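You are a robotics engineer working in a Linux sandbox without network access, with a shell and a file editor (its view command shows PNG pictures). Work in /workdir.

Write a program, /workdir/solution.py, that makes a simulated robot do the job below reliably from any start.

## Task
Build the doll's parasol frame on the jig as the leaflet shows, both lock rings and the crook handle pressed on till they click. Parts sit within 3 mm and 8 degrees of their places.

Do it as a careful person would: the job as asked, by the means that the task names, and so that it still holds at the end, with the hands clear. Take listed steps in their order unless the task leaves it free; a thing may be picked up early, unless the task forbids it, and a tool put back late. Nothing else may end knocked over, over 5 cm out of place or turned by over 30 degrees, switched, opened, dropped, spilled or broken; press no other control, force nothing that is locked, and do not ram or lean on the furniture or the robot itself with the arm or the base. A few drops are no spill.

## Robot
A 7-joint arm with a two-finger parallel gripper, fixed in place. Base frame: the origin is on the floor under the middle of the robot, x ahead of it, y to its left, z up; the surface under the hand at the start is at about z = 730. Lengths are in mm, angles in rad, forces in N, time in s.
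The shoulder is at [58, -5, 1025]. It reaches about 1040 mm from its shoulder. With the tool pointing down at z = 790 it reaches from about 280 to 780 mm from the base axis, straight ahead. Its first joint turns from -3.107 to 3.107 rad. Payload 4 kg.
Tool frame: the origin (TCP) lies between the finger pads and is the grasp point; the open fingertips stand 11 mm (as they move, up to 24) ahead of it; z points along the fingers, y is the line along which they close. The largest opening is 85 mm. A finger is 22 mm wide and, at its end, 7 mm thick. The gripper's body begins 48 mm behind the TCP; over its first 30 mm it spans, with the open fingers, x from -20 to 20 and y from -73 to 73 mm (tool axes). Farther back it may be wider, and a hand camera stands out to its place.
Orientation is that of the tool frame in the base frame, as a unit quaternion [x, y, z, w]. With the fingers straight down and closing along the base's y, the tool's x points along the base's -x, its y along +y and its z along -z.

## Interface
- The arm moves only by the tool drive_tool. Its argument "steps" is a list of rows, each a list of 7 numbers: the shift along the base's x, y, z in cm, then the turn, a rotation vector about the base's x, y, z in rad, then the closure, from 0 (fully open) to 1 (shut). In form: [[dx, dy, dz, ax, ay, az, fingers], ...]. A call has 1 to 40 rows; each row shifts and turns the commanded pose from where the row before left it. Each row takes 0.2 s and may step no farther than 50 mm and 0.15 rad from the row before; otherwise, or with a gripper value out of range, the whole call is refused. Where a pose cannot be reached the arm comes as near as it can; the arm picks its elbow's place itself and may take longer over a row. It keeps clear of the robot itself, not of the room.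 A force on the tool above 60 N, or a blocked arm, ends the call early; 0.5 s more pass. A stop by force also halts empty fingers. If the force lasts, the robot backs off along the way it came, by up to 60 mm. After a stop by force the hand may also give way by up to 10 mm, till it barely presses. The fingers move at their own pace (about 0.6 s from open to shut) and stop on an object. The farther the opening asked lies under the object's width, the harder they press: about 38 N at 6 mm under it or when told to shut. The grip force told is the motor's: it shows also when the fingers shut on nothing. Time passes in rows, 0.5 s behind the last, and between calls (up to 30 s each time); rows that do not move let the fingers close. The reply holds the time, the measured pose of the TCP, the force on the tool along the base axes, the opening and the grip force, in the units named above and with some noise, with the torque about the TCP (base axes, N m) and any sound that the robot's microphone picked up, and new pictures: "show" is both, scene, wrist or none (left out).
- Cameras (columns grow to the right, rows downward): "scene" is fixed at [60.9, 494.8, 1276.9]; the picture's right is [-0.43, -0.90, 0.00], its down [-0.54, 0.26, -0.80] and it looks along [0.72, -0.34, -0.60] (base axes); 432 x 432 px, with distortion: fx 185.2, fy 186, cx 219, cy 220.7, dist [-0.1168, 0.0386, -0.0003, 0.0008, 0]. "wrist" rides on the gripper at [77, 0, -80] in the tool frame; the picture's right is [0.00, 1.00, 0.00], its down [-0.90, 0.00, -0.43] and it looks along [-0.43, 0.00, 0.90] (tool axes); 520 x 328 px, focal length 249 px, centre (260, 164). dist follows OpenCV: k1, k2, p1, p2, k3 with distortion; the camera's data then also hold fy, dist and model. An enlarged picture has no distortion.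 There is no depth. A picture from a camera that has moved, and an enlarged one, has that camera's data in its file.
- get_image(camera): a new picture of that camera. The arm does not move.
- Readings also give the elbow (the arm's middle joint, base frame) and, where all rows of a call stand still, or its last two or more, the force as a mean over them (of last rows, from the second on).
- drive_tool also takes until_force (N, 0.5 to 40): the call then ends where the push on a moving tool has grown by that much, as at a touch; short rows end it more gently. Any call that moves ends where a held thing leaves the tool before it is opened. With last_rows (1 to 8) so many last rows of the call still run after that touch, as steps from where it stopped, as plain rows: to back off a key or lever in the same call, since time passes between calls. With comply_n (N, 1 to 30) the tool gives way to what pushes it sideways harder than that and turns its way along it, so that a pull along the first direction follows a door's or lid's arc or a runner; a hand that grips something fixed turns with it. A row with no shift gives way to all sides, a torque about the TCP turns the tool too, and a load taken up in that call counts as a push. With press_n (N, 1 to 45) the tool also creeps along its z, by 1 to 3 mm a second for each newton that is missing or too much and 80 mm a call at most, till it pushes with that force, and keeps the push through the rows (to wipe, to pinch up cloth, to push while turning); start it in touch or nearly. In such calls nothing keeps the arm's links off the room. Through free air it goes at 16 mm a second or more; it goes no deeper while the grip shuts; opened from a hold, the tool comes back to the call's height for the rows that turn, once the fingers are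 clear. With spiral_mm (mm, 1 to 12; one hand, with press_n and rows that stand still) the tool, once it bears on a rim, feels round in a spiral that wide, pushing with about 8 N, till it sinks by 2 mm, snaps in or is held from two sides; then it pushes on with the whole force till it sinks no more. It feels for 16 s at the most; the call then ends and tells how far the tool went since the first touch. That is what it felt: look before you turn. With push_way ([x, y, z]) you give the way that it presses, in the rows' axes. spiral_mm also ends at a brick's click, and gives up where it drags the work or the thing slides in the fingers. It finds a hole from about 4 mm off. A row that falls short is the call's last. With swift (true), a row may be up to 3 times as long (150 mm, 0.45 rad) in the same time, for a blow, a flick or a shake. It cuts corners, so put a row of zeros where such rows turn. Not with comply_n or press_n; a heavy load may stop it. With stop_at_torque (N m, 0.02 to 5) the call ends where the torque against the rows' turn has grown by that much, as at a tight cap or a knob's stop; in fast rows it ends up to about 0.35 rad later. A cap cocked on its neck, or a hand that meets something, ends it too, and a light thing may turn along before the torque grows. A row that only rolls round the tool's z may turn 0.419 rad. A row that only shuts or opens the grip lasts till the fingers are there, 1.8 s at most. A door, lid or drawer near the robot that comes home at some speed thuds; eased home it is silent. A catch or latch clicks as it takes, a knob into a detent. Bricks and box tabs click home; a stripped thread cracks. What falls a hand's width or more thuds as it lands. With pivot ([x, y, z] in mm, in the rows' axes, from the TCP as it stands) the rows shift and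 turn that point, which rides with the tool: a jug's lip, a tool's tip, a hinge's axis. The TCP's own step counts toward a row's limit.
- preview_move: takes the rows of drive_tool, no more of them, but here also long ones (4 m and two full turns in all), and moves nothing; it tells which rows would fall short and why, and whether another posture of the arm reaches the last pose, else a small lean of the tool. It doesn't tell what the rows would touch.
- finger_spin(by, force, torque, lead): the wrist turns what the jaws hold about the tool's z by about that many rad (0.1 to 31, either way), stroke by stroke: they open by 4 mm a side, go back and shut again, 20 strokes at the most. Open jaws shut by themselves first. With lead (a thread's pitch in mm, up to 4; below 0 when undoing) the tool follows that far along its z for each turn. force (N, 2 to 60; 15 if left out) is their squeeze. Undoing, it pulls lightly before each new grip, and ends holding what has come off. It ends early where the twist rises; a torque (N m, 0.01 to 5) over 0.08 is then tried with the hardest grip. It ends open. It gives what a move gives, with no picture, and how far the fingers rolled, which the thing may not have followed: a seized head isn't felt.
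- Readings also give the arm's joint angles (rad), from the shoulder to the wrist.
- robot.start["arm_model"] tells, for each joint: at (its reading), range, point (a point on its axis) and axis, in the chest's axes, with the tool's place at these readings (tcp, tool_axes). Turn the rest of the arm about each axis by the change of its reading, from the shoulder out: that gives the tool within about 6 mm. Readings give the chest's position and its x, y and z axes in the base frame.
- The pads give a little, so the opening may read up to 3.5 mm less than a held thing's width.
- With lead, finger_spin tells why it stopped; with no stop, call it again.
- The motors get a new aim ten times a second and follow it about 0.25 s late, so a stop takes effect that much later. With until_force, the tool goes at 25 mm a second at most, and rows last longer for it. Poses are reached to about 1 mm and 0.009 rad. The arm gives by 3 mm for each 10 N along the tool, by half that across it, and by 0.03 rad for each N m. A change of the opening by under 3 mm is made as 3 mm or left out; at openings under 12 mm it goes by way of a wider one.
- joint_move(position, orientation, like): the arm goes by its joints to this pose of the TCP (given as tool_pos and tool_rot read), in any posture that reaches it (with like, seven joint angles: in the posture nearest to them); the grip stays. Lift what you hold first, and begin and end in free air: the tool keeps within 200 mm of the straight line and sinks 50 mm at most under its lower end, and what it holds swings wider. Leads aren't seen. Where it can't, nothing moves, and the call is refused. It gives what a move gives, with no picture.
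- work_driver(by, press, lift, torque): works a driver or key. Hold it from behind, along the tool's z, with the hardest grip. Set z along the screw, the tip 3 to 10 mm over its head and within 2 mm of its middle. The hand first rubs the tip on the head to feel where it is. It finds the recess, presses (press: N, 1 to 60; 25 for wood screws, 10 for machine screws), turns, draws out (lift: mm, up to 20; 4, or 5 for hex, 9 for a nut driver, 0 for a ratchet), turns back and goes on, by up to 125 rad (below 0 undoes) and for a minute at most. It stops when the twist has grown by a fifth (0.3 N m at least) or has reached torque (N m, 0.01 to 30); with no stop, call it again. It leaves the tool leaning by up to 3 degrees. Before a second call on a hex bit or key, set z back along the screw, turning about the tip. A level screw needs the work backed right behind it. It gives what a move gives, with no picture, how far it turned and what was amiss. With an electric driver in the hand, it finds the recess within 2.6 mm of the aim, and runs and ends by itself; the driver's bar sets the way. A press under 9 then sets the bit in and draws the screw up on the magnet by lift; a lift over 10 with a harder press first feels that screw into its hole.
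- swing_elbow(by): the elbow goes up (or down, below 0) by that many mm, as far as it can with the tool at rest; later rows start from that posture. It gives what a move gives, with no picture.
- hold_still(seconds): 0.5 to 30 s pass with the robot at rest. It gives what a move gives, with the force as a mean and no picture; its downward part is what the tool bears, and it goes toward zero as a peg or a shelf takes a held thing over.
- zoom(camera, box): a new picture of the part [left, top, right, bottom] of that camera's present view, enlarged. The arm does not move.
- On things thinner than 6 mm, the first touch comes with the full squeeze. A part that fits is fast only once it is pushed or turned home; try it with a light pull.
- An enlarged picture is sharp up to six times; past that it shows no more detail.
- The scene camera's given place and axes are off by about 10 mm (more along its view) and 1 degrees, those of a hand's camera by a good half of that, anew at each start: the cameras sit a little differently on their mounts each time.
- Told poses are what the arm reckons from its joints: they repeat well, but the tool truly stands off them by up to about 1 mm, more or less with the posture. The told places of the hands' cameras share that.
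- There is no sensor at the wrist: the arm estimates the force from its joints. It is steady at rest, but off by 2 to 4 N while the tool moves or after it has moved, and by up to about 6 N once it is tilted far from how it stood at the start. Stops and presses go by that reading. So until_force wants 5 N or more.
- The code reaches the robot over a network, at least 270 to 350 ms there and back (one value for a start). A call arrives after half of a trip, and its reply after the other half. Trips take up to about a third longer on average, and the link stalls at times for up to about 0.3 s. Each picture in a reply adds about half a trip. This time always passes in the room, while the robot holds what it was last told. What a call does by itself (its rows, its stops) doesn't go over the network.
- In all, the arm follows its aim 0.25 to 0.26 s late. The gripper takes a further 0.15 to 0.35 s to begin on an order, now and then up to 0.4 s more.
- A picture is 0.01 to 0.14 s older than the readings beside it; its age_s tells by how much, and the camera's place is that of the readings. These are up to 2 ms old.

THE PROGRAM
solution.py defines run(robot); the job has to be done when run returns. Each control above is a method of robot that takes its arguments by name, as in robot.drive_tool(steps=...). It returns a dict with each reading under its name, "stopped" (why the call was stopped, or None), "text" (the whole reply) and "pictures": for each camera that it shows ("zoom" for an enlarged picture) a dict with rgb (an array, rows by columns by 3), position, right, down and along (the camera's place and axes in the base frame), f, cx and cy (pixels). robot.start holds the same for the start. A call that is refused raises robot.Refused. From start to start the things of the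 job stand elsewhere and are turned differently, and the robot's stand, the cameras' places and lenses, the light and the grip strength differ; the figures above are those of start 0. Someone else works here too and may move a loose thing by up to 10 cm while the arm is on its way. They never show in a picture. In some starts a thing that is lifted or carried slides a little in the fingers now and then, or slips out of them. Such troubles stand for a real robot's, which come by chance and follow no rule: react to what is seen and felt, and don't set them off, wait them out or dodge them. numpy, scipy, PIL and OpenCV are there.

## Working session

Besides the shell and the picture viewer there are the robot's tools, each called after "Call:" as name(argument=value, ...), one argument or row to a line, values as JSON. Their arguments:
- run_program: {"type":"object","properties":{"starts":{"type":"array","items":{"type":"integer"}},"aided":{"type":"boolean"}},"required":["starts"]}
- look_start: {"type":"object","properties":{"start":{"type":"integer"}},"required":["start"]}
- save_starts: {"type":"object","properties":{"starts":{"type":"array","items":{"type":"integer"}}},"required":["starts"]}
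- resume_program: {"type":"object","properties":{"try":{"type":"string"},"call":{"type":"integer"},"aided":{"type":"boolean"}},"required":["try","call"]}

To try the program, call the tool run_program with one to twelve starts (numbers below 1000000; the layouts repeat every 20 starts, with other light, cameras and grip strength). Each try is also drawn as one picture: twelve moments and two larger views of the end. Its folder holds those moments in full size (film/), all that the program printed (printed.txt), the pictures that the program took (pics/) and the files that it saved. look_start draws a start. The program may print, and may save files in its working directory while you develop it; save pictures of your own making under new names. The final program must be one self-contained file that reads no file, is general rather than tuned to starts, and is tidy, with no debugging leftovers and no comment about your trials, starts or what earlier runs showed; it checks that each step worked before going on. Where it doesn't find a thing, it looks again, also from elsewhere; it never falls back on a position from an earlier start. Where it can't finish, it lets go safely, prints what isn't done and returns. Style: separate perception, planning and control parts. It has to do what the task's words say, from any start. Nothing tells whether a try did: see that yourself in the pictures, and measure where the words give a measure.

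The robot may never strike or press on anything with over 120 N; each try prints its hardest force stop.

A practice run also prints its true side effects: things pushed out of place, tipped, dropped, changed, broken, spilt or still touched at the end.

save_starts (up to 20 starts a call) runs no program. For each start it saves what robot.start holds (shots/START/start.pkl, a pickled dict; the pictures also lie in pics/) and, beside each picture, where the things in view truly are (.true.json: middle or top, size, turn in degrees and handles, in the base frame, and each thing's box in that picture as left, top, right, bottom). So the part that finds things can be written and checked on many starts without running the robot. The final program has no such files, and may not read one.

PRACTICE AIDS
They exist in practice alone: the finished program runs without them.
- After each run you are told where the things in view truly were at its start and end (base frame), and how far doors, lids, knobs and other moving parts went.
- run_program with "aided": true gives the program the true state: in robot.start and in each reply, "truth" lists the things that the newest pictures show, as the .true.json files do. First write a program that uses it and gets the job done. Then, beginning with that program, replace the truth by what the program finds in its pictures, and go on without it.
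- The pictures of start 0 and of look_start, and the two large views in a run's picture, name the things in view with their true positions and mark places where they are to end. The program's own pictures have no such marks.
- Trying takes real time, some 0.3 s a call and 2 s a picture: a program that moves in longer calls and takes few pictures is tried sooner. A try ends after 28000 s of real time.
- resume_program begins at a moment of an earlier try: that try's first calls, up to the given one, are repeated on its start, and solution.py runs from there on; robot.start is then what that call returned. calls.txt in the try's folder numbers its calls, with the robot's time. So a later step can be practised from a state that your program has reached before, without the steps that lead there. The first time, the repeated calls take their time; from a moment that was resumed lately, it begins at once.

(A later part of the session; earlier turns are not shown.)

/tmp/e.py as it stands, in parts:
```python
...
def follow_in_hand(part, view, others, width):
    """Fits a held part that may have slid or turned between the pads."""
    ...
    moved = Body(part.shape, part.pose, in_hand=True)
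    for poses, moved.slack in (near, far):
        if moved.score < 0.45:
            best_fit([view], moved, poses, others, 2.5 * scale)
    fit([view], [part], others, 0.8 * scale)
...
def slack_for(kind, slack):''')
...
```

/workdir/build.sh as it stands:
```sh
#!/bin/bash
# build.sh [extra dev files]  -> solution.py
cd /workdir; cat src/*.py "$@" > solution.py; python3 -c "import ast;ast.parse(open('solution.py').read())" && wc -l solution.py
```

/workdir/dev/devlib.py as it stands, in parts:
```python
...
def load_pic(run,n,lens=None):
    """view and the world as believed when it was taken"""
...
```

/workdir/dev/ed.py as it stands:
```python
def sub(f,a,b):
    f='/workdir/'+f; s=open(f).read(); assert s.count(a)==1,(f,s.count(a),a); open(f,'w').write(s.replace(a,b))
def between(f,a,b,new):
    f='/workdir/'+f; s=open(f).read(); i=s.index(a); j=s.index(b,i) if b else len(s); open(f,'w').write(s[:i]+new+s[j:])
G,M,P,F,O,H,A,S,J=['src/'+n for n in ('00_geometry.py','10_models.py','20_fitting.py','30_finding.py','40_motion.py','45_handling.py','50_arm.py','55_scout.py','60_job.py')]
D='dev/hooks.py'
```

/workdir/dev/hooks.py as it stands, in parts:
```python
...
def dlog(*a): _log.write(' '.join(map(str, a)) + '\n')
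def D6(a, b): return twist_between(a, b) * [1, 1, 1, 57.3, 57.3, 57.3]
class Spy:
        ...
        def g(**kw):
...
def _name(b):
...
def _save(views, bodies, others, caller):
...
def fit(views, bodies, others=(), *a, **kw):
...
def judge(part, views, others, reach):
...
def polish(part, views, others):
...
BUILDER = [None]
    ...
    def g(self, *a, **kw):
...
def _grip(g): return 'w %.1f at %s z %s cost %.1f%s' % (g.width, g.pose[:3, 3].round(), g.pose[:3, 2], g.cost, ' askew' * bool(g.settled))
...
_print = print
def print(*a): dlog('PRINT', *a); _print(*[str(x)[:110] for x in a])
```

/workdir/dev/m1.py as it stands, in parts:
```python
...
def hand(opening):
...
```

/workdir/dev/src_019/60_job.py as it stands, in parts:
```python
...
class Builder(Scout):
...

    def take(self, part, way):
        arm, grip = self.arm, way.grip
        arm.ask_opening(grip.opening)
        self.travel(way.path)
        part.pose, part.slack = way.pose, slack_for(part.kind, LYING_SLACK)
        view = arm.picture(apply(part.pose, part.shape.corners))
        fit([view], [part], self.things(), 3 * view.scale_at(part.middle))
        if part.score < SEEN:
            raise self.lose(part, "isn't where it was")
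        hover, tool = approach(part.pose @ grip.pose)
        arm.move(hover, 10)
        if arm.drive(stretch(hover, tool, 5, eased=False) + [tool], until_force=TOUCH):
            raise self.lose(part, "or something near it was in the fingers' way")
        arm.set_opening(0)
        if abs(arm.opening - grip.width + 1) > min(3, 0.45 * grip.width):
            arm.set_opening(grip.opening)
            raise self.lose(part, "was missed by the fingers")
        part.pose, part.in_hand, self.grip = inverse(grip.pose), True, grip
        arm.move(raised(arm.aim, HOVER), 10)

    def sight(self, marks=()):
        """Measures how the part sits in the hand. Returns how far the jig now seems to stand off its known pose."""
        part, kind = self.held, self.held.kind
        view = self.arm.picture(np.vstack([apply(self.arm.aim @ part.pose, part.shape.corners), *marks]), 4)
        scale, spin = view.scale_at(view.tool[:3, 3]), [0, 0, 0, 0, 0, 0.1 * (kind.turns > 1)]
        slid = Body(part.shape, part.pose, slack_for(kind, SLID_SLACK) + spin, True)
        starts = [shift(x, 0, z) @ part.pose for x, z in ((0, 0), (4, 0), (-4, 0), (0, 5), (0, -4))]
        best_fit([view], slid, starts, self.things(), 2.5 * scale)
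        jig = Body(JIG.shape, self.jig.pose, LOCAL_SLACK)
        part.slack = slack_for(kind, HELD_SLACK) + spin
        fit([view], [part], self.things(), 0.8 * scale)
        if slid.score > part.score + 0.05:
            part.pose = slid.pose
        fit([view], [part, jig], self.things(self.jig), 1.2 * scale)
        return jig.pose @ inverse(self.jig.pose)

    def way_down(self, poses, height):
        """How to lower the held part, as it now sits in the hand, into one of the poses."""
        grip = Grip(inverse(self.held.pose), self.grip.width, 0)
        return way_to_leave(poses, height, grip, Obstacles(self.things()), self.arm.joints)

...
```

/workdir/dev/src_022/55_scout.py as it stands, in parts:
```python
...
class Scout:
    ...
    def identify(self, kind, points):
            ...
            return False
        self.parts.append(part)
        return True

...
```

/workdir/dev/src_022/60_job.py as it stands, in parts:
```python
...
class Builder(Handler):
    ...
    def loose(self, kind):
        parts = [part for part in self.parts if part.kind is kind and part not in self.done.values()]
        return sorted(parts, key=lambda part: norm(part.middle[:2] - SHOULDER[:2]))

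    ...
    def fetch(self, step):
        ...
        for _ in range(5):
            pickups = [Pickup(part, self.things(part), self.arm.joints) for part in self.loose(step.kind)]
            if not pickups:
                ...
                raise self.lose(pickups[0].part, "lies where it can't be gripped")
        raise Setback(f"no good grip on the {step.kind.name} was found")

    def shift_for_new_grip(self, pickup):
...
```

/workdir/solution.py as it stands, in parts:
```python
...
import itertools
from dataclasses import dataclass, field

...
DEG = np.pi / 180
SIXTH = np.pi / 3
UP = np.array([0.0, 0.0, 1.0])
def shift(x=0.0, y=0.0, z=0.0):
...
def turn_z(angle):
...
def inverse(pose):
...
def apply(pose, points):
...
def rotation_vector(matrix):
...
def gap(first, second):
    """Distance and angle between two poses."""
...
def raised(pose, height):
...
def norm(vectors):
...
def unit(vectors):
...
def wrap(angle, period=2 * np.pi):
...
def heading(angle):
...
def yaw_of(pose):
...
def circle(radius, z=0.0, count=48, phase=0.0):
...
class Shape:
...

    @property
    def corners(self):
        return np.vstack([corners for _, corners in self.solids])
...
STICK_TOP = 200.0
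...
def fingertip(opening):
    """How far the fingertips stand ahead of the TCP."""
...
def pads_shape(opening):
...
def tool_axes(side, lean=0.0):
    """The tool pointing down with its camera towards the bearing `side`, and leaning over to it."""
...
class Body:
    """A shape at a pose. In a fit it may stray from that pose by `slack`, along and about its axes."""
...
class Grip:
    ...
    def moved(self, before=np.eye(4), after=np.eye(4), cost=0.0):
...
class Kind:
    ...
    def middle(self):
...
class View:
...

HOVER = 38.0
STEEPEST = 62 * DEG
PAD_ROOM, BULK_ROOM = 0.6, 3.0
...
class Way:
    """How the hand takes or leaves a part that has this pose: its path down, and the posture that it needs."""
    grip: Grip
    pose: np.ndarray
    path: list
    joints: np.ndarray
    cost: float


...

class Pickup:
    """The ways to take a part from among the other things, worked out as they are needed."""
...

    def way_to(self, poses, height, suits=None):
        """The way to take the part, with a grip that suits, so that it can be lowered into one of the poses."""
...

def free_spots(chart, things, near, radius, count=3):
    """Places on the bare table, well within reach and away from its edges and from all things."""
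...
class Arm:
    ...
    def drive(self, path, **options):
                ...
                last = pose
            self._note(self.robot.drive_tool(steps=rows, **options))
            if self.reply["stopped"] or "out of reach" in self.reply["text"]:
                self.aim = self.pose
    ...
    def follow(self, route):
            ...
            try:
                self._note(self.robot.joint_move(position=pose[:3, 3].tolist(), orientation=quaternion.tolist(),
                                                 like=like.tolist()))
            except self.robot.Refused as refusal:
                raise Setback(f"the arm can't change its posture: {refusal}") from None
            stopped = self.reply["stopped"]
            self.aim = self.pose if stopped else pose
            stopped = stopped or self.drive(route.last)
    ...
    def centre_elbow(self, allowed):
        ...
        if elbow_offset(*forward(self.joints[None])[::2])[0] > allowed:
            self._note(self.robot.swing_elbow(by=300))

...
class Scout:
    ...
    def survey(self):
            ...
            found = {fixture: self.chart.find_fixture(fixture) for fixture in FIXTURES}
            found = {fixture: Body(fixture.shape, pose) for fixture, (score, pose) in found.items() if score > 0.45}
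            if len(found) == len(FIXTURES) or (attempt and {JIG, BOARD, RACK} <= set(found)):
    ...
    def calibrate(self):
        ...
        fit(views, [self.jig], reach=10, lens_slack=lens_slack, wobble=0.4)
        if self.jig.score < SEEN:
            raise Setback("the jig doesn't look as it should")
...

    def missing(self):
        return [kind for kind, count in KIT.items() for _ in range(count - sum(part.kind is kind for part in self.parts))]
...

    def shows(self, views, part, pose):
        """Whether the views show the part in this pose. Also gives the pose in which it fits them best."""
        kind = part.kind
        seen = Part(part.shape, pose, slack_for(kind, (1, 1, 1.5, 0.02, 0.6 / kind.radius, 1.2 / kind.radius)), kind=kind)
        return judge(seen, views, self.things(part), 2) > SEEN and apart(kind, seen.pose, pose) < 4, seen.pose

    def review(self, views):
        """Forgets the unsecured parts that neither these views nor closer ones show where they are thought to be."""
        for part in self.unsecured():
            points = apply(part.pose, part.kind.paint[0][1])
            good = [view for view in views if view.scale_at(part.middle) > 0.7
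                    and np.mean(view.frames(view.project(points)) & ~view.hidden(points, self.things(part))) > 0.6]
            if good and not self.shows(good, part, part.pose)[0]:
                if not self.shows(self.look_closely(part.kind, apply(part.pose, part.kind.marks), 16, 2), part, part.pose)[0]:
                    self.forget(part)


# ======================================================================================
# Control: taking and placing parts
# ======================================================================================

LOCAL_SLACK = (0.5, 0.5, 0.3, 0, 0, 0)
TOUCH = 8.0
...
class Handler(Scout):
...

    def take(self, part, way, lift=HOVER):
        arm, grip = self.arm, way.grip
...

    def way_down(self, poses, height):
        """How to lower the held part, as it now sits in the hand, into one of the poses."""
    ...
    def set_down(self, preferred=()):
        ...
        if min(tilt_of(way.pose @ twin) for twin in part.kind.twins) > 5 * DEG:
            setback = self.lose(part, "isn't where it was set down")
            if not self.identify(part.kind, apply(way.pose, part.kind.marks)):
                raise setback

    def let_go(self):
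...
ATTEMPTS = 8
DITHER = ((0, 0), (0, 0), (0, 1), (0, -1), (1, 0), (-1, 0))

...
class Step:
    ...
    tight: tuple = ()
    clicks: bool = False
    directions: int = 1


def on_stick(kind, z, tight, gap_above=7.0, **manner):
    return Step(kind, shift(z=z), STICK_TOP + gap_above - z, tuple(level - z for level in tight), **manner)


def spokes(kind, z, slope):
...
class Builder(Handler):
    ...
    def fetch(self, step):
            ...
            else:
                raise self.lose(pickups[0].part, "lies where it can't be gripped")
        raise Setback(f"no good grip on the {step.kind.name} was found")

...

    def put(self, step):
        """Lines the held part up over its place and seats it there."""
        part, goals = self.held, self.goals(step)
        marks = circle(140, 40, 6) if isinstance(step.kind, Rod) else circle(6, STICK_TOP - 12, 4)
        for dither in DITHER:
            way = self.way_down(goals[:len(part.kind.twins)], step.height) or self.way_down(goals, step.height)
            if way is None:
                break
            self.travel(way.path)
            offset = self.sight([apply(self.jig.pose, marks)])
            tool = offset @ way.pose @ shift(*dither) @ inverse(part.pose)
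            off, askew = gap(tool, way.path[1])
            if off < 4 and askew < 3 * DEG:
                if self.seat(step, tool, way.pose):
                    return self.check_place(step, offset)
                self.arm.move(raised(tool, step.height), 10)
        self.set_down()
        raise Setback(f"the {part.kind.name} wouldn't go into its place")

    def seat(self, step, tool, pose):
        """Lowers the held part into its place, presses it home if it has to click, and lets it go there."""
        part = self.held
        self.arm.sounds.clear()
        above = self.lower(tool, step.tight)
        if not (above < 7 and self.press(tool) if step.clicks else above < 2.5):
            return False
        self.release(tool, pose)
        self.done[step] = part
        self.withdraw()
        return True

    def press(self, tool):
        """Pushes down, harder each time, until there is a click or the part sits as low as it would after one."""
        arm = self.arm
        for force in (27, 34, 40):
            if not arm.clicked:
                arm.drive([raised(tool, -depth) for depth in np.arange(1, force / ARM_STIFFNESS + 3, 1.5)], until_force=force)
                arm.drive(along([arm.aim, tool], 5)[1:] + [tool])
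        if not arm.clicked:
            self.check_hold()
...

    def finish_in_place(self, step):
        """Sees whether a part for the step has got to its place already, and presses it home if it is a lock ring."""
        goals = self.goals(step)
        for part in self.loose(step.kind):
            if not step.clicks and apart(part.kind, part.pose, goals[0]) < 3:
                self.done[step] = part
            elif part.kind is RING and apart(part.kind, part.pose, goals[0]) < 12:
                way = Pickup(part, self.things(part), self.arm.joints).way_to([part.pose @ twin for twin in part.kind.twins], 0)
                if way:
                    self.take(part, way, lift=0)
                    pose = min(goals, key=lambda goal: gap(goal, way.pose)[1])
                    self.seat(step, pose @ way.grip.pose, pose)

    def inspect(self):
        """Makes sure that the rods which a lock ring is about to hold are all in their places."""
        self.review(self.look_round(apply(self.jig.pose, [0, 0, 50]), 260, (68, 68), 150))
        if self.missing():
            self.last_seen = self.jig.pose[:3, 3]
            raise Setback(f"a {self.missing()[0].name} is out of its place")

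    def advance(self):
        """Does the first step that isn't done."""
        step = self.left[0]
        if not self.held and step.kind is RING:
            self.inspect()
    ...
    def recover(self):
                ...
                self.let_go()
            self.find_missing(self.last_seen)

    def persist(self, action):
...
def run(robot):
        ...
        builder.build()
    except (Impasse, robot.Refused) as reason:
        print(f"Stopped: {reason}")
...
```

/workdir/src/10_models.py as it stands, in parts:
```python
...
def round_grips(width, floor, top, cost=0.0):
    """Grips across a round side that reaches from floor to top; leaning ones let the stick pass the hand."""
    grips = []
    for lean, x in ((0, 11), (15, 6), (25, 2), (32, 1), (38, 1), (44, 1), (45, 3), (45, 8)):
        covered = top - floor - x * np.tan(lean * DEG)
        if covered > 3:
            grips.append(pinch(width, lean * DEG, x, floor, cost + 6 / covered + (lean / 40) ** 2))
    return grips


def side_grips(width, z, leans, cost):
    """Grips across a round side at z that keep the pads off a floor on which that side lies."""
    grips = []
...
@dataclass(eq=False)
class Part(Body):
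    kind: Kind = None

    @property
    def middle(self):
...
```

```bash
cd /workdir/dev && cat > ed.sh <<'E'
#!/bin/bash
# ed.sh < script : runs an edit script with the helpers
cd /workdir/dev && (echo "from ed import *"; cat) > /tmp/e.py && PYTHONPATH=/workdir/dev python3 /tmp/e.py
E
chmod +x ed.sh && ./ed.sh <<'E'
sub(F,'''    for poses, moved.slack in (near, far):
        if moved.score < 0.45:
            best_fit''','''    for poses, slack in (near, far):
        if moved.score < 0.45:
            moved.slack = slack
            best_fit''')
sub(H,'''    """How the hand takes or leaves a part that has this pose: its path down, and the posture that it needs."""
    grip: Grip
    pose: np.ndarray
    path: list
    joints: np.ndarray
    cost: float
''','''    """How the hand takes or leaves a part that has this pose: its path down, the posture that it needs,
    and the shifts by which it gets the part out."""
    grip: Grip
    pose: np.ndarray
    path: list
    joints: np.ndarray
    cost: float
    exit: tuple = ()
''')
between(H,'class Pickup:','    def way_to(self','''def shifted(pose, shifts):
    return [pose] + [shift(*step) @ pose for step in shifts]


def snag(part, obstacles, shifts):
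    """How much deeper than at first a part gets into other things as it goes by these shifts."""
    itself = [Body(part.shape, np.eye(4))]
    start = raised(part.pose, LIFT_OFF)
    return max(obstacles.room_on([start], itself, 0) - obstacles.room_on(along(shifted(start, shifts), 4), itself, 0), 0)


def exits(part, obstacles):
    """The ways out for a part, with their costs: straight up or, if something lies over it, after a slide."""
    ways = [(snag(part, obstacles, [80 * UP]), 0, (HOVER * UP,))]
    if ways[0][0] > 0.7:
        slides = [length * heading(angle) for length in (8, 18, 32, 50) for angle in np.arange(0, 360, 30) * DEG]
        slides += [side * length * part.pose[:3, 0] for length in (15, 35, 60) for side in (1, -1) if side * part.pose[2, 0] > -0.1]
        ways += [(snag(part, obstacles, [slide, slide + 80 * UP]), 1 + norm(slide) / 25,
                  (LIFT_OFF * UP, LIFT_OFF * UP + slide, HOVER * UP + slide)) for slide in slides]
    return sorted(((3 * depth + cost, shifts) for depth, cost, shifts in ways), key=lambda way: way[0])[:6]


class Pickup:
    """The ways to take a part from among the other things, worked out as they are needed."""

    def __init__(self, part, others, joints):
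        self.part, self.itself, self.others, self.joints = part, Obstacles([part]), Obstacles(others), joints
        self.grips = sorted(part.kind.grips_at(part.pose), key=lambda grip: grip.cost)
        self.exits = exits(part, self.others)
        self.way_with = functools.cache(self._way_with)

    def _way_with(self, grip):
        def extra_cost(way):
            opened = crowding(self.others, way.path, grip.opening)
            if opened >= UNUSABLE or crowding(self.itself, way.path, grip.opening) >= UNUSABLE:
                return UNUSABLE
            for cost, way.exit in self.exits:
                shut = crowding(self.others, shifted(way.path[1], way.exit)[::-1], grip.width)
                if shut < UNUSABLE and cost < self.exits[0][0] + 3:
                    return max(opened, shut) + cost - self.exits[0][0] + UNUSABLE * (work_strain(way.path) >= UNUSABLE)
            return UNUSABLE

        twins = self.part.kind.twins[:1 if isinstance(self.part.kind, Rod) else None]
        return cheapest(ways_at([self.part.pose @ twin for twin in twins], grip, self.joints, approach), extra_cost)

''')
sub(H,'''def free_spots(chart''','''def plan_push(part, others, joints):
    """How the shut fingers can push a part to where there is more room round it. The way's pose is where it ends."""
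    obstacles, itself, points = Obstacles(others), Obstacles([part]), apply(part.pose, skin(part.shape))
    floor, pads = points[:, 2].min(), pads_shape(0)
    tall = obstacles.points[obstacles.points[:, 2] > floor + 4]
    ways = []
    for angle, length in itertools.product(np.arange(0, 360, 22.5) * DEG, (12, 25, 40, 60)):
        step = length * heading(angle)
        cramped = max(min(part.kind.radius, 26) + 30 - norm((tall - part.middle - step)[:, :2]).min(), 0)
        if snag(part, obstacles, [step]) < 0.5:
            for quarter, lean in itertools.product(range(4), (0, 20, -20, 40, -40)):
                axes = tool_axes(angle + quarter * np.pi / 2, lean * DEG)
                tool = shift(*part.middle[:2], floor + 1.5) @ axes @ shift(-11 * np.sign(lean), 0, -fingertip(0))
                cost, posture = easiest_posture(tool, joints)
                ways.append(Way(None, shift(*step) @ part.pose, [tool], posture, cost + cramped / 3 + length / 40 + abs(lean) / 40))

    def extra_cost(way):
        tool, step = way.path[0], way.pose[:3, 3] - part.pose[:3, 3]
        while itself.room(pads, tool, 3) < 2.5 or crowding(itself, approach(tool), 0) >= UNUSABLE:
            tool = shift(*(-1.5 * unit(step))) @ tool
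            if gap(tool, way.path[0])[0] > part.kind.radius + 30:
                return UNUSABLE
        way.path = [*approach(tool), shift(*(step + 3 * unit(step))) @ tool]
        return crowding(obstacles, [*way.path, raised(way.path[-1], HOVER)], 0) + UNUSABLE * (work_strain(way.path) >= UNUSABLE)

    return cheapest(ways, extra_cost)


def free_spots(chart''')
sub(H,"HOVER = 38.0\n","HOVER, LIFT_OFF = 38.0, 3.0\n")

# ---- arm
sub(A,'''            self._note(self.robot.drive_tool(steps=rows, **options))
''','''            self._call(self.robot.drive_tool, steps=rows, **options)
''')
between(A,'''            try:
                self._note(self.robot.joint_move''','''            stopped = self.reply["stopped"]
            self.aim = self.pose if''','''            self._call(self.robot.joint_move, position=pose[:3, 3].tolist(), orientation=quaternion.tolist(), like=like.tolist())
''')
sub(A,"self._note(self.robot.swing_elbow(by=300))","self._call(self.robot.swing_elbow, by=300)")
sub(A,'''    @property
    def clicked''','''    def _call(self, control, **arguments):
        try:
            self._note(control(**arguments))
        except self.robot.Refused as refusal:
            raise Setback(f"the robot refused a move: {refusal}") from None

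    @property
    def clicked''')

# ---- scout
sub(S,"if self.jig.score < SEEN:","if self.jig.score < FIXTURE_SCORE:")
sub(S,"if score > 0.45}","if score > FIXTURE_SCORE}")
sub(S,'''    def missing(self):''','''    def track_jig(self):
        """Looks at the jig and follows it, with all that is on it, if it has been pushed. Returns views lined up with it."""
        views = self.look_round(apply(self.jig.pose, [0, 0, 50]), 250, (68, 68), 150)
        others = self.things(self.jig) + self.carried()[2:]
        seen = Body(JIG.shape, self.jig.pose, (5, 5, 0, 0, 0, 0.04))
        fit(views, [seen], others, 8, wobble=0.3)
        if seen.score < FIXTURE_SCORE:
            pose = Chart(views, self.jig.pose[:3, 3], 330, 4).find_fixture(JIG)[1]
            seen.pose = pose @ turn_z(SIXTH * round(wrap(yaw_of(self.jig.pose) - yaw_of(pose)) / SIXTH))
            fit(views, [seen], others, 8, wobble=0.3)
        if seen.score < FIXTURE_SCORE:
            raise Setback("the jig isn't to be seen")
        if np.max(np.divide(gap(seen.pose, self.jig.pose), (1.1, 0.008))) > 1:
            motion = seen.pose @ inverse(self.jig.pose)
            for body in (self.jig, *self.done.values()):
                body.pose = motion @ body.pose
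        fit(views, [Body(JIG.shape, self.jig.pose)], others, 3, wobble=0.7)
        return views

    def missing(self):''')
between(S,'    def shows(self, views','ZZZ' and None,'''    def shows(self, views, part, pose):
        """Whether the views show the part in this pose. Also gives the pose in which it fits them best."""
        kind = part.kind
        seen = Part(part.shape, pose, slack_for(kind, (1, 1, 1.5, 0.02, 0.6 / kind.radius, 1.2 / kind.radius)), kind=kind)
        return judge(seen, views, self.things(part), 2) > kind.agreement and apart(kind, seen.pose, pose) < 3.5, seen.pose

    def review(self, views):
        """Looks closely at the unsecured parts that these views don't show where they are thought to be."""
        for part in self.unsecured():
            points = apply(part.pose, part.kind.paint[0][1])
            good = [view for view in views if view.scale_at(part.middle) > 0.7
                    and np.mean(view.frames(view.project(points)) & ~view.hidden(points, self.things(part))) > 0.6]
            if good and not self.shows(good, part, part.pose)[0]:
                self.recheck(part)

    def recheck(self, part):
        """Takes a part for loose if close views show it off its known pose, and for missing if they don't show it."""
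        seen = polish(part, self.look_closely(part.kind, apply(part.pose, part.kind.marks), 16, 2), self.things(part))
        if seen is None or apart(part.kind, seen.pose, part.pose) > 3.5:
            self.forget(part)
            self.parts += [seen] * (seen is not None)
''')

# ---- job
between(J,'    def take(self, part','    def way_down','''    def take(self, part, way):
        """Grips the part and gets it out from where it lies."""
        arm, grip = self.arm, way.grip
        arm.ask_opening(grip.opening)
        self.travel(way.path)
        part.pose = way.pose
        if not follow_up(part, arm.picture(apply(part.pose, part.shape.corners), 8), self.things()):
            raise self.lose(part, "isn't where it was")
        if apart(part.kind, part.pose, way.pose) > 4.5:
            raise Setback(f"the {part.kind.name} has shifted")
        hover, tool = approach(part.pose @ grip.pose)
        arm.move(hover, 10)
        if arm.drive(along([hover, tool], 5)[1:] + [tool], until_force=TOUCH) and gap(arm.pose, tool)[0] > 2:
            self.withdraw()
            raise self.lose(part, "or something near it was in the fingers' way")
        arm.set_opening(0)
        grip = min(filter(None, (grip, grip.settled)), key=lambda option: abs(option.width - arm.opening))
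        if abs(arm.opening - grip.width + 0.3) > 1.1 + 0.04 * grip.width:
            arm.set_opening(way.grip.opening)
            self.withdraw()
            raise self.lose(part, "doesn't sit in the fingers as it should")
        part.pose, part.in_hand, self.grip = inverse(grip.pose), True, grip
        for pose in shifted(arm.aim, way.exit)[1:]:
            arm.move(pose, 10)

    def push(self, part):
        """Pushes a part that can't be gripped to where there is more room, and sees how it lies there."""
        arm, way = self.arm, plan_push(part, self.things(part), self.arm.joints)
        if way is None:
            raise self.lose(part, "lies where it can't be gripped")
        arm.ask_opening(0)
        self.travel(way.path)
        arm.drive(along(way.path, 4)[1:], until_force=TOUCH)
        self.withdraw()
        part.pose = way.pose
        self.find_again(part, "isn't where it was pushed to")

    def find_again(self, part, reason):
        setback = self.lose(part, reason)
        if not self.identify(part.kind, apply(part.pose, part.kind.marks)):
            raise setback

    def sight(self, marks=()):
        """Measures how the part sits in the hand. Returns the jig as the same picture shows it."""
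        part = self.held
        view = self.arm.picture(np.vstack([apply(self.arm.aim @ part.pose, part.shape.corners), *marks]), 4)
        follow_in_hand(part, view, self.things(), self.grip.width)
        jig = Body(JIG.shape, self.jig.pose, LOCAL_SLACK)
        fit([view], [part, jig], self.things(self.jig), 1.2 * view.scale_at(view.tool[:3, 3]))
        return jig

''')
sub(J,'''            setback = self.lose(part, "isn't where it was set down")
            if not self.identify(part.kind, apply(way.pose, part.kind.marks)):
                raise setback
''','''            self.find_again(part, "isn't where it was set down")
''')
sub(J,'''                raise self.lose(pickups[0].part, "lies where it can't be gripped")
        raise''','''                self.push(pickups[0].part)
        raise''')
between(J,'    def put(self, step):','    def press(self','''    def put(self, step):
        """Lines the held part up over its place and seats it there."""
        part, tracked = self.held, False
        marks = circle(140, 40, 6) if isinstance(step.kind, Rod) else circle(6, STICK_TOP - 12, 4)
        for dither in DITHER:
            goals = self.goals(step)
            way = self.way_down(goals[:len(part.kind.twins)], step.height) or self.way_down(goals, step.height)
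            if way is None:
                break
            self.travel(way.path)
            jig = self.sight([apply(self.jig.pose, marks)])
            offset = jig.pose @ inverse(self.jig.pose)
            tool = offset @ way.pose @ shift(*dither) @ inverse(part.pose)
            off, askew = gap(tool, way.path[1])
            if tracked or (jig.score > FIXTURE_SCORE and gap(jig.pose, self.jig.pose)[0] < 1.7):
                if off > 4 or askew > 3 * DEG:
                    continue
                if self.seat(step, tool, way.pose):
                    return self.check_place(step, offset)
                self.arm.move(raised(tool, step.height), 10)
            if not tracked:
                self.track_jig()
                tracked = True
        self.set_down()
        raise Setback(f"the {part.kind.name} wouldn't go into its place")

    def seat(self, step, tool, pose):
        """Lowers the held part into its place, presses it home if it has to click, and lets it go there."""
        part = self.held
        self.arm.sounds.clear()
        above = self.lower(tool, step.tight)
        if above > step.leeway or (step.clicks and not self.press(tool)):
            return False
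        self.release(tool if step.clicks else raised(tool, max(above - 0.5, 0)), pose)
        self.done[step] = part
        self.withdraw()
        return True

''')
sub(J,'''    clicks: bool = False
    directions: int = 1
''','''    clicks: bool = False
    directions: int = 1

    @property
    def leeway(self):
        """How far above its place the part may stop and yet get there, by a press or by its own weight."""
        return 4.5 if self.clicks or isinstance(self.kind, Rod) else 2.5
''')
sub(J,"DITHER = ((0, 0), (0, 0), (0, 1), (0, -1), (1, 0), (-1, 0))","DITHER = ((0, 0), (0, 0), (-1, 0), (1, 0), (0, 1), (0, -1))")
between(J,'    def finish_in_place','    def advance','''    def finish_in_place(self, step):
        """Sees whether parts have got to their places already, and presses a lock ring home that lies over its own."""
        if not step.clicks:
            for other, part in itertools.product(self.left, self.loose(step.kind)):
                if other.kind is step.kind and apart(part.kind, part.pose, self.goals(other)[0]) < 3:
                    self.done[other] = part
        elif step.kind is RING:
            goals = self.goals(step)
            for part in [part for part in self.loose(RING) if apart(RING, part.pose, goals[0]) < 12]:
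                way = Pickup(part, self.things(part), self.arm.joints).way_to([part.pose @ twin for twin in RING.twins], 0)
                if way:
                    self.take(part, replace(way, exit=()))
                    pose = min(goals, key=lambda goal: gap(goal, way.pose)[1])
                    self.seat(step, pose @ way.grip.pose, pose)

    def inspect(self):
        """Makes sure that the rods which a lock ring is about to hold are all in their places."""
        step = self.left[0]
        self.review(self.track_jig())
        if self.left[0] is not step:
            self.last_seen = self.jig.pose[:3, 3]
            raise Setback(f"a {self.left[0].kind.name} is out of its place")

''')
sub(G,"from dataclasses import dataclass, field","from dataclasses import dataclass, field, replace")
sub(J,'''            self.find_missing(self.last_seen)
''','''            if self.last_seen is not None and norm((self.last_seen - self.jig.pose[:3, 3])[:2]) < 220:
                self.track_jig()
            self.find_missing(self.last_seen)
''')
sub(J,"except (Impasse, robot.Refused) as reason:","except Exception as reason:")
E
cd /workdir; ./build.sh dev/hooks.py; python3 dev/undef.py solution.py | grep -v "unused local"
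```

```text
2598 solution.py
unused globals ['re', 'run']
unused methods []
```

```bash
cd /workdir && dev/ed.sh <<'E'
sub(S,"others = self.things(self.jig) + self.carried()[2:]","others = [*self.things(self.jig), *filter(None, [self.held])]")
sub(D,"if caller in ('best_fit', 'judge') or (caller == 'sight' and len(bodies) == 1): return out","if caller in ('best_fit', 'judge', 'follow_in_hand'): return out")
sub(D,"    if caller == 'best_trial': _trials.append((w, part)); return w","    if caller in ('best_trial', 'follow_up'): _trials.append((w, part)); return w")
sub(D,"_polish = polish\n",'''_follow_up = follow_up
def follow_up(part, view, others):
    _trials.clear(); before = part.pose; ok = _follow_up(part, view, others); _nfit[0] += 1
    dlog('fit%d take %s %s d %s |' % (_nfit[0], _name(part), ok, D6(before, part.pose)), *['%.2f' % w for w, t in _trials])
    _save([view], [part], others, 'take')
    return ok
_polish = polish
''')
sub(D,"for _n in ('set_down', 'recover', 'overview', 'inspect', 'let_go')","for _n in ('set_down', 'recover', 'overview', 'inspect', 'let_go', 'track_jig', 'recheck', 'push')")
sub(D,"'%s at %s up %s %s waycost %.1f' % (p.kind.name, p.middle.round(), p.pose[2, :3], _grip(w.grip), w.cost)","'%s at %s up %s %s waycost %.1f%s' % (p.kind.name, p.middle.round(), p.pose[2, :3], _grip(w.grip), w.cost, ' EXIT %s' % w.exit[1].round() if len(w.exit) > 1 else '')")
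sub(D,"        except (Setback, Impasse) as e:\n            if not hasattr(e, 'told'): e.told = dlog('!! %s: %s' % (name, e))","        except Exception as e:\n            if not hasattr(e, 'told'): e.told = dlog('!! %s: %s' % (name, e if isinstance(e, (Setback, Impasse)) else __import__('traceback').format_exc()))")
sub(D,"def print(*a): dlog('PRINT', *a); _print(*[str(x)[:110] for x in a])","def print(*a): dlog('PRINT', *a); _print(*[str(x).replace('Setback: ', '').replace('the arm stopped on its way: ', '')[:60] for x in a])")
E
cat > dev/drops.py <<'E'


# ---------------- dev: deliberate drops ----------------
DROP_P = {'rib': 0.3, 'stretcher': 0.3}; DROP_OTHER = 0.5; DROP_SEED = 1
_rng = [None]; _fresh = [False]
_take0 = Builder.take
def _take(self, part, way):
    _take0(self, part, way); _fresh[0] = True
Builder.take = _take
_follow0 = Arm.follow
def _follow(self, route):
    B = BUILDER[0]
    if _rng[0] is None: _rng[0] = np.random.default_rng([DROP_SEED, int(abs(B.arm.pose[0, 3]) * 1000)])
    fresh, _fresh[0] = _fresh[0], False
    if B.held and fresh and len(route.first) > 6 and not getattr(B.held.kind, 'dropped_last', 0) and _rng[0].random() < DROP_P.get(B.held.kind.name, DROP_OTHER):
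        k = int(_rng[0].integers(1, len(route.first) - 1)); B.held.kind.dropped_last = 2
        dlog('DROP %s row %d of %d at %s' % (B.held.kind.name, k, len(route.first), route.first[k][:3, 3].round())); _print('DROP', B.held.kind.name)
        rows, last = [], self.aim
        for i, pose in enumerate(route.first[:k + 3][:40]):
            rows.append([*map(float, (pose[:3, 3] - last[:3, 3]) / 10), *map(float, rotation_vector(pose[:3, :3] @ last[:3, :3].T)), 1.0 if i < k - 1 else float(1 - min(B.grip.width + 14, 85) / 85)]); last = pose
        self._note(self.robot.drive_tool(steps=rows + [[0] * 6 + [rows[-1][6]]] * (len(rows) < 39))); self.aim = last
        self.set_opening(0)
        raise Setback('dropped')
    if B.held and fresh: B.held.kind.dropped_last = max(getattr(B.held.kind, 'dropped_last', 0) - 1, 0)
    return _follow0(self, route)
Arm.follow = _follow
E
./build.sh dev/hooks.py; python3 dev/undef.py solution.py | grep -v "unused local"
cat > dev/t4.py <<'E'
from devlib import *
run='022_start15'
n=max(int(f[-7:-4]) for f in glob.glob('/workdir/runs/%s/v*.pkl'%run))
v,W=load_pic(run,n); L=v.lens
chart=Chart([load_pic(run,k,L)[0] for k in range(1,12)],*WORKSPACE)
fx={f:next(b for b in W if b.shape is f.shape) for f in FIXTURES}
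ring=[b for b in W if getattr(b,'kind',None) is RING and b.middle[2]<760 and norm(b.middle[:2]-[392,357])<20][0]
O=[b for b in W if b is not ring]; q=np.array([0.4,0.9,0,0.9,0,1.3,1.5])
step=LEAFLET_STEPS[16]; goals=[fx[JIG].pose@step.place@t for t in RING.twins]
for k in range(3):
    t=time.process_time(); pk=Pickup(ring,O,q); print('exits',[(round(c,1),np.round(s[-1])) for c,s in pk.exits],time.process_time()-t)
    way=pk.way_to(goals,step.height,lambda g:g.settled is None); print('direct',way and (way.cost,way.exit),time.process_time()-t)
    if way: break
    for i,(poses,suits) in enumerate(resting_places(RING,chart,fx,O)):
        way=pk.way_to(poses,REST_HEIGHT,suits)
        if way: break
    print('rest',i,way and (way.cost,way.exit),time.process_time()-t)
    if way: break
    way=plan_push(ring,O,q); print('push',way and (way.cost,way.pose[:3,3]-ring.pose[:3,3],way.path[1][:3,3],way.path[1][:3,2]),time.process_time()-t)
    ring.pose=way.pose
E
cd dev && python3 t4.py
```

```text
2604 solution.py
unused globals ['re', 'run']
unused methods []
exits [(np.float64(1.7), array([-18.,   0.,  38.])), (np.float64(1.7), array([-16.,  -9.,  38.])), (np.float64(1.7), array([ -9., -16.,  38.])), (np.float64(1.7), array([ -0., -18.,  38.])), (np.float64(2.3), array([-32.,   0.,  38.])), (np.float64(2.3), array([-28., -16.,  38.]))] 1.956340118
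direct None 2.68378736
rest 11 None 3.134900998
push (np.float64(16.481605587744852), array([-4.59, 11.09,  0.  ]), array([407.61, 321.45, 773.35]), array([ 0.,  0., -1.])) 16.818941706
exits [(np.float64(1.7), array([-16.,  -9.,  38.])), (np.float64(1.7), array([ -9., -16.,  38.])), (np.float64(1.9), array([-18.,   0.,  38.])), (np.float64(2.3), array([-28., -16.,  38.])), (np.float64(2.3), array([-16., -28.,  38.])), (np.float64(2.3), array([ -0., -32.,  38.]))] 1.8737163609999996
direct None 3.2574887210000014
rest 11 None 3.5146721500000027
push (np.float64(18.030290486162777), array([ 0., 12.,  0.]), array([388.1 , 321.04, 775.64]), array([ 0.  ,  0.34, -0.94])) 17.304988808000004
exits [(np.float64(2.3), array([-16., -28.,  38.])), (np.float64(3.0), array([50.,  0., 38.])), (np.float64(3.0), array([43., 25., 38.])), (np.float64(3.0), array([-25., -43.,  38.])), (np.float64(3.0), array([ -0., -50.,  38.])), (np.float64(4.6), array([-28., -16.,  38.]))] 1.705842737999994
direct None 3.693501997999995
rest 11 None 3.8791689139999974
push (np.float64(19.9914921959826), array([11.09,  4.59,  0.  ]), array([352.09, 357.76, 774.7 ]), array([-0.25,  0.59, -0.77])) 16.512094858999994
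```

```bash
cd /workdir && dev/ed.sh <<'E'
between(M,'''    grips = []
    for lean, x in ((0, 11)''','def side_grips','''    grips = []
    central = ((0, 11), (15, 6), (25, 2), (32, 1), (38, 1), (44, 1), (45, 3), (45, 8))
    for lean, x in (*central, (0, 18), (0, 4), (10, 15), (22, 14)):
        covered = top - floor - x * np.tan(lean * DEG)
        if covered > 3:
            grips.append(pinch(width, lean * DEG, x, floor, cost + 6 / covered + (lean / 40) ** 2 + 3 * ((lean, x) not in central)))
    return grips


''')
sub(M,'''class Part(Body):
    kind: Kind = None
''','''class Part(Body):
    kind: Kind = None
    stray: bool = False
''')
sub(H,'''    def __init__(self, part, others, joints):
        self.part, self.itself, self.others, self.joints = part, Obstacles([part]), Obstacles(others), joints
        self.grips = sorted(part.kind.grips_at(part.pose), key=lambda grip: grip.cost)
''','''    def __init__(self, part, others, joints, play=12.0):
        self.part, self.itself, self.others, self.joints = part, Obstacles([part]), Obstacles(others), joints
        grips = [replace(grip, play=min(grip.play, play)) for grip in part.kind.grips_at(part.pose)]
        self.grips = sorted(grips, key=lambda grip: grip.cost)
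''')
between(H,'''    for angle, length in itertools.product(np.arange(0, 360, 22.5)''','''            for quarter, lean''','''
    def cramp(step):
        return max(min(part.kind.radius, 26) + 30 - norm((tall - part.middle - step)[:, :2]).min(), 0)

    for angle, length in itertools.product(np.arange(0, 360, 22.5) * DEG, (12, 25, 40, 60)):
        step = length * heading(angle)
        if cramp(step) <= max(cramp(0) - 4, 0) and snag(part, obstacles, [step]) < 0.5:
''')
sub(H,"cost + cramped / 3 +","cost + cramp(step) / 3 +")
sub(S,'''        self.parts.append(part)
        return True''','''        self.parts.append(replace(part, stray=True))
        return True''')
sub(S,'''            self.parts += [seen] * (seen is not None)
''','''            self.parts += [replace(seen, stray=True)] if seen else []
''')
sub(J,'''        parts = [part for part in self.parts if part.kind is kind and part not in self.done.values()]
        return sorted(parts, key=lambda part: norm(part.middle[:2] - SHOULDER[:2]))''','''        """The parts of a kind that are still to be placed; first those that have strayed, as they may be in the way."""
        parts = [part for part in self.parts if part.kind is kind and part not in self.done.values()]
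        return sorted(parts, key=lambda part: (not part.stray, norm(part.middle[:2] - SHOULDER[:2])))''')
between(J,'''            pickups = [Pickup(part''','''        raise Setback(f"no good grip''','''            parts = self.loose(step.kind)
            if not parts:
                raise Setback(f"no {step.kind.name} is to be seen")
            for part, play in itertools.product(parts, (12, 6)):
                pickup = Pickup(part, self.things(part), self.arm.joints, play)
                way = pickup.way_to(self.goals(step), step.height, lambda grip: grip.settled is None)
                if way:
                    return self.take(part, way)
                if self.shift_for_new_grip(pickup):
                    break
            else:
                self.push(parts[0])
''')
E
cd dev && python3 t4.py
```

```text
exits [(np.float64(1.7), array([-18.,   0.,  38.])), (np.float64(1.7), array([-16.,  -9.,  38.])), (np.float64(1.7), array([ -9., -16.,  38.])), (np.float64(1.7), array([ -0., -18.,  38.])), (np.float64(2.3), array([-32.,   0.,  38.])), (np.float64(2.3), array([-28., -16.,  38.]))] 2.12328867
direct None 3.6372397530000002
rest 11 None 4.216355159
push None 15.731260205Traceback (most recent call last):
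  File "/workdir/dev/t4.py", line 20, in <module>
    ring.pose=way.pose
              ^^^^^^^^
AttributeError: 'NoneType' object has no attribute 'pose'
```

```bash
cd /workdir/dev && cat > t5.py <<'E'
exec(open('t4.py').read().split('for k in range(3)')[0])
print('jig',fx[JIG].pose[:3,3],yaw_of(fx[JIG].pose)/DEG,'ring',ring.pose[:3,3],ring.pose[2,:3])
ob=Obstacles(O)
for play in (12,6):
  for g in RING.grips[:9]:
    g=replace(g,play=play); best=[]
    for k,tw in enumerate(RING.twins[:24] if ring.pose[2,2]>0 else RING.twins[24:]):
        tool=ring.pose@tw@g.pose; pads,bulk=hand_bodies(g.opening); P=along(approach(tool),6)
        best.append((round(min(ob.room_on(P,[pads],5)-0.6,ob.room_on(P,[bulk],8)-3),1),round(ob.room_on(P,[pads],5),1),round(ob.room_on(P,[bulk],8),1),round(yaw_of(ring.pose@tw)/DEG)))
    print(play,g.pose[:3,3].round(),g.pose[:3,2],[tuple(map(float,b)) for b in sorted(best)[::-1][:3]])
E
python3 t5.py
```

```text
jig [340.62 438.35 730.  ] -45.14030120921763 ring [392.7  357.46 747.57] [-0.    0.01  1.  ]
12 [ 0.  0. 22.] [ 0. -0. -1.] [(2.4, 3.9, 5.4, -60.0), (2.1, 4.7, 5.1, -45.0), (-1.8, -1.2, 7.3, -75.0)]
12 [ 1.  0. 25.] [-0.26 -0.   -0.97] [(3.0, 4.6, 6.0, -45.0), (1.2, 3.9, 4.2, -60.0), (0.7, 2.4, 3.7, -30.0)]
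12 [ 1.  0. 25.] [-0.42 -0.   -0.91] [(3.4, 4.7, 6.4, -45.0), (1.8, 2.4, 5.5, -30.0), (-2.0, 2.9, 1.0, -60.0)]
12 [ 3.  0. 25.] [-0.53 -0.   -0.85] [(1.8, 2.4, 6.8, -30.0), (0.7, 4.7, 3.7, -45.0), (-2.5, -1.9, 4.1, -15.0)]
12 [ 5.  0. 25.] [-0.62 -0.   -0.79] [(1.8, 2.4, 5.4, -30.0), (-2.5, -1.9, 6.5, -15.0), (-3.5, -2.9, 3.0, 0.0)]
12 [ 8.  0. 24.] [-0.69 -0.   -0.72] [(1.8, 2.4, 4.9, -30.0), (-2.2, -1.6, 7.7, -15.0), (-3.4, -2.8, 0.8, 0.0)]
12 [ 7.  0. 22.] [ 0. -0. -1.] [(2.1, 2.7, 5.4, -60.0), (1.9, 4.7, 4.9, -45.0), (-0.6, 2.6, 2.4, -30.0)]
12 [-7.  0. 22.] [ 0. -0. -1.] [(2.4, 5.0, 5.4, -60.0), (1.6, 2.2, 5.0, -75.0), (1.2, 4.7, 4.2, -45.0)]
12 [ 8.  0. 24.] [-0.17 -0.   -0.98] [(2.6, 4.9, 5.6, -45.0), (1.5, 2.3, 4.5, -30.0), (1.3, 1.9, 5.7, -60.0)]
6 [ 0.  0. 22.] [ 0. -0. -1.] [(-0.9, 1.6, 2.1, -60.0), (-1.2, 1.9, 1.8, -45.0), (-2.4, -1.8, 4.0, -75.0)]
6 [ 1.  0. 25.] [-0.26 -0.   -0.97] [(0.0, 0.9, 3.0, -60.0), (-0.4, 1.8, 2.6, -45.0), (-1.5, -0.6, 1.5, -30.0)]
6 [ 1.  0. 25.] [-0.42 -0.   -0.91] [(0.1, 1.9, 3.1, -45.0), (-1.2, -0.6, 2.8, -30.0), (-2.8, 0.9, 0.2, -60.0)]
6 [ 3.  0. 25.] [-0.53 -0.   -0.85] [(0.7, 1.9, 3.7, -45.0), (-1.2, -0.6, 3.6, -30.0), (-3.9, -3.3, 2.6, -15.0)]
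6 [ 5.  0. 25.] [-0.62 -0.   -0.79] [(-1.2, -0.6, 4.3, -30.0), (-3.8, -3.2, 1.3, 0.0), (-3.9, 1.9, -0.9, -45.0)]
6 [ 8.  0. 24.] [-0.69 -0.   -0.72] [(-1.2, -0.6, 2.4, -30.0), (-3.9, -3.3, 4.8, -15.0), (-4.4, -3.8, 5.7, -105.0)]
6 [ 7.  0. 22.] [ 0. -0. -1.] [(0.8, 3.7, 3.8, -135.0), (-0.9, -0.2, 2.1, -60.0), (-1.2, 1.9, 1.8, -45.0)]
6 [-7.  0. 22.] [ 0. -0. -1.] [(0.8, 3.7, 3.8, 45.0), (-0.9, 2.4, 2.1, -60.0), (-1.0, -0.4, 4.0, -75.0)]
6 [ 8.  0. 24.] [-0.17 -0.   -0.98] [(-0.2, 2.1, 2.8, -45.0), (-0.7, -0.1, 3.7, -60.0), (-0.7, -0.1, 2.6, -30.0)]
```

```bash
cd /workdir/dev && sed -i 's/pk=Pickup(ring,O,q)/pk=Pickup(ring,O,q,6)/' t4.py && python3 t4.py 2>&1 | cut -c1-200; cd .. && sed -i 's/^DROP_P = .*/DROP_P = {"rib": 0.25, "stretcher": 0.3}; DROP_OTHER = 0.5; DROP_SEED = 1/' dev/drops.py && ./build.sh dev/hooks.py dev/drops.py && python3 dev/undef.py solution.py | grep -v "unused local"
```

```text
exits [(np.float64(1.7), array([-18.,   0.,  38.])), (np.float64(1.7), array([-16.,  -9.,  38.])), (np.float64(1.7), array([ -9., -16.,  38.])), (np.float64(1.7), array([ -0., -18.,  38.])), (np.float
direct None 3.6060620529999996
rest 0 (np.float64(1.976381910524212), (array([0., 0., 3.]), array([ -9.  , -15.59,   3.  ]), array([ -9.  , -15.59,  38.  ]))) 4.225954884
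2638 solution.py
unused globals ['re', 'run']
unused methods []
```

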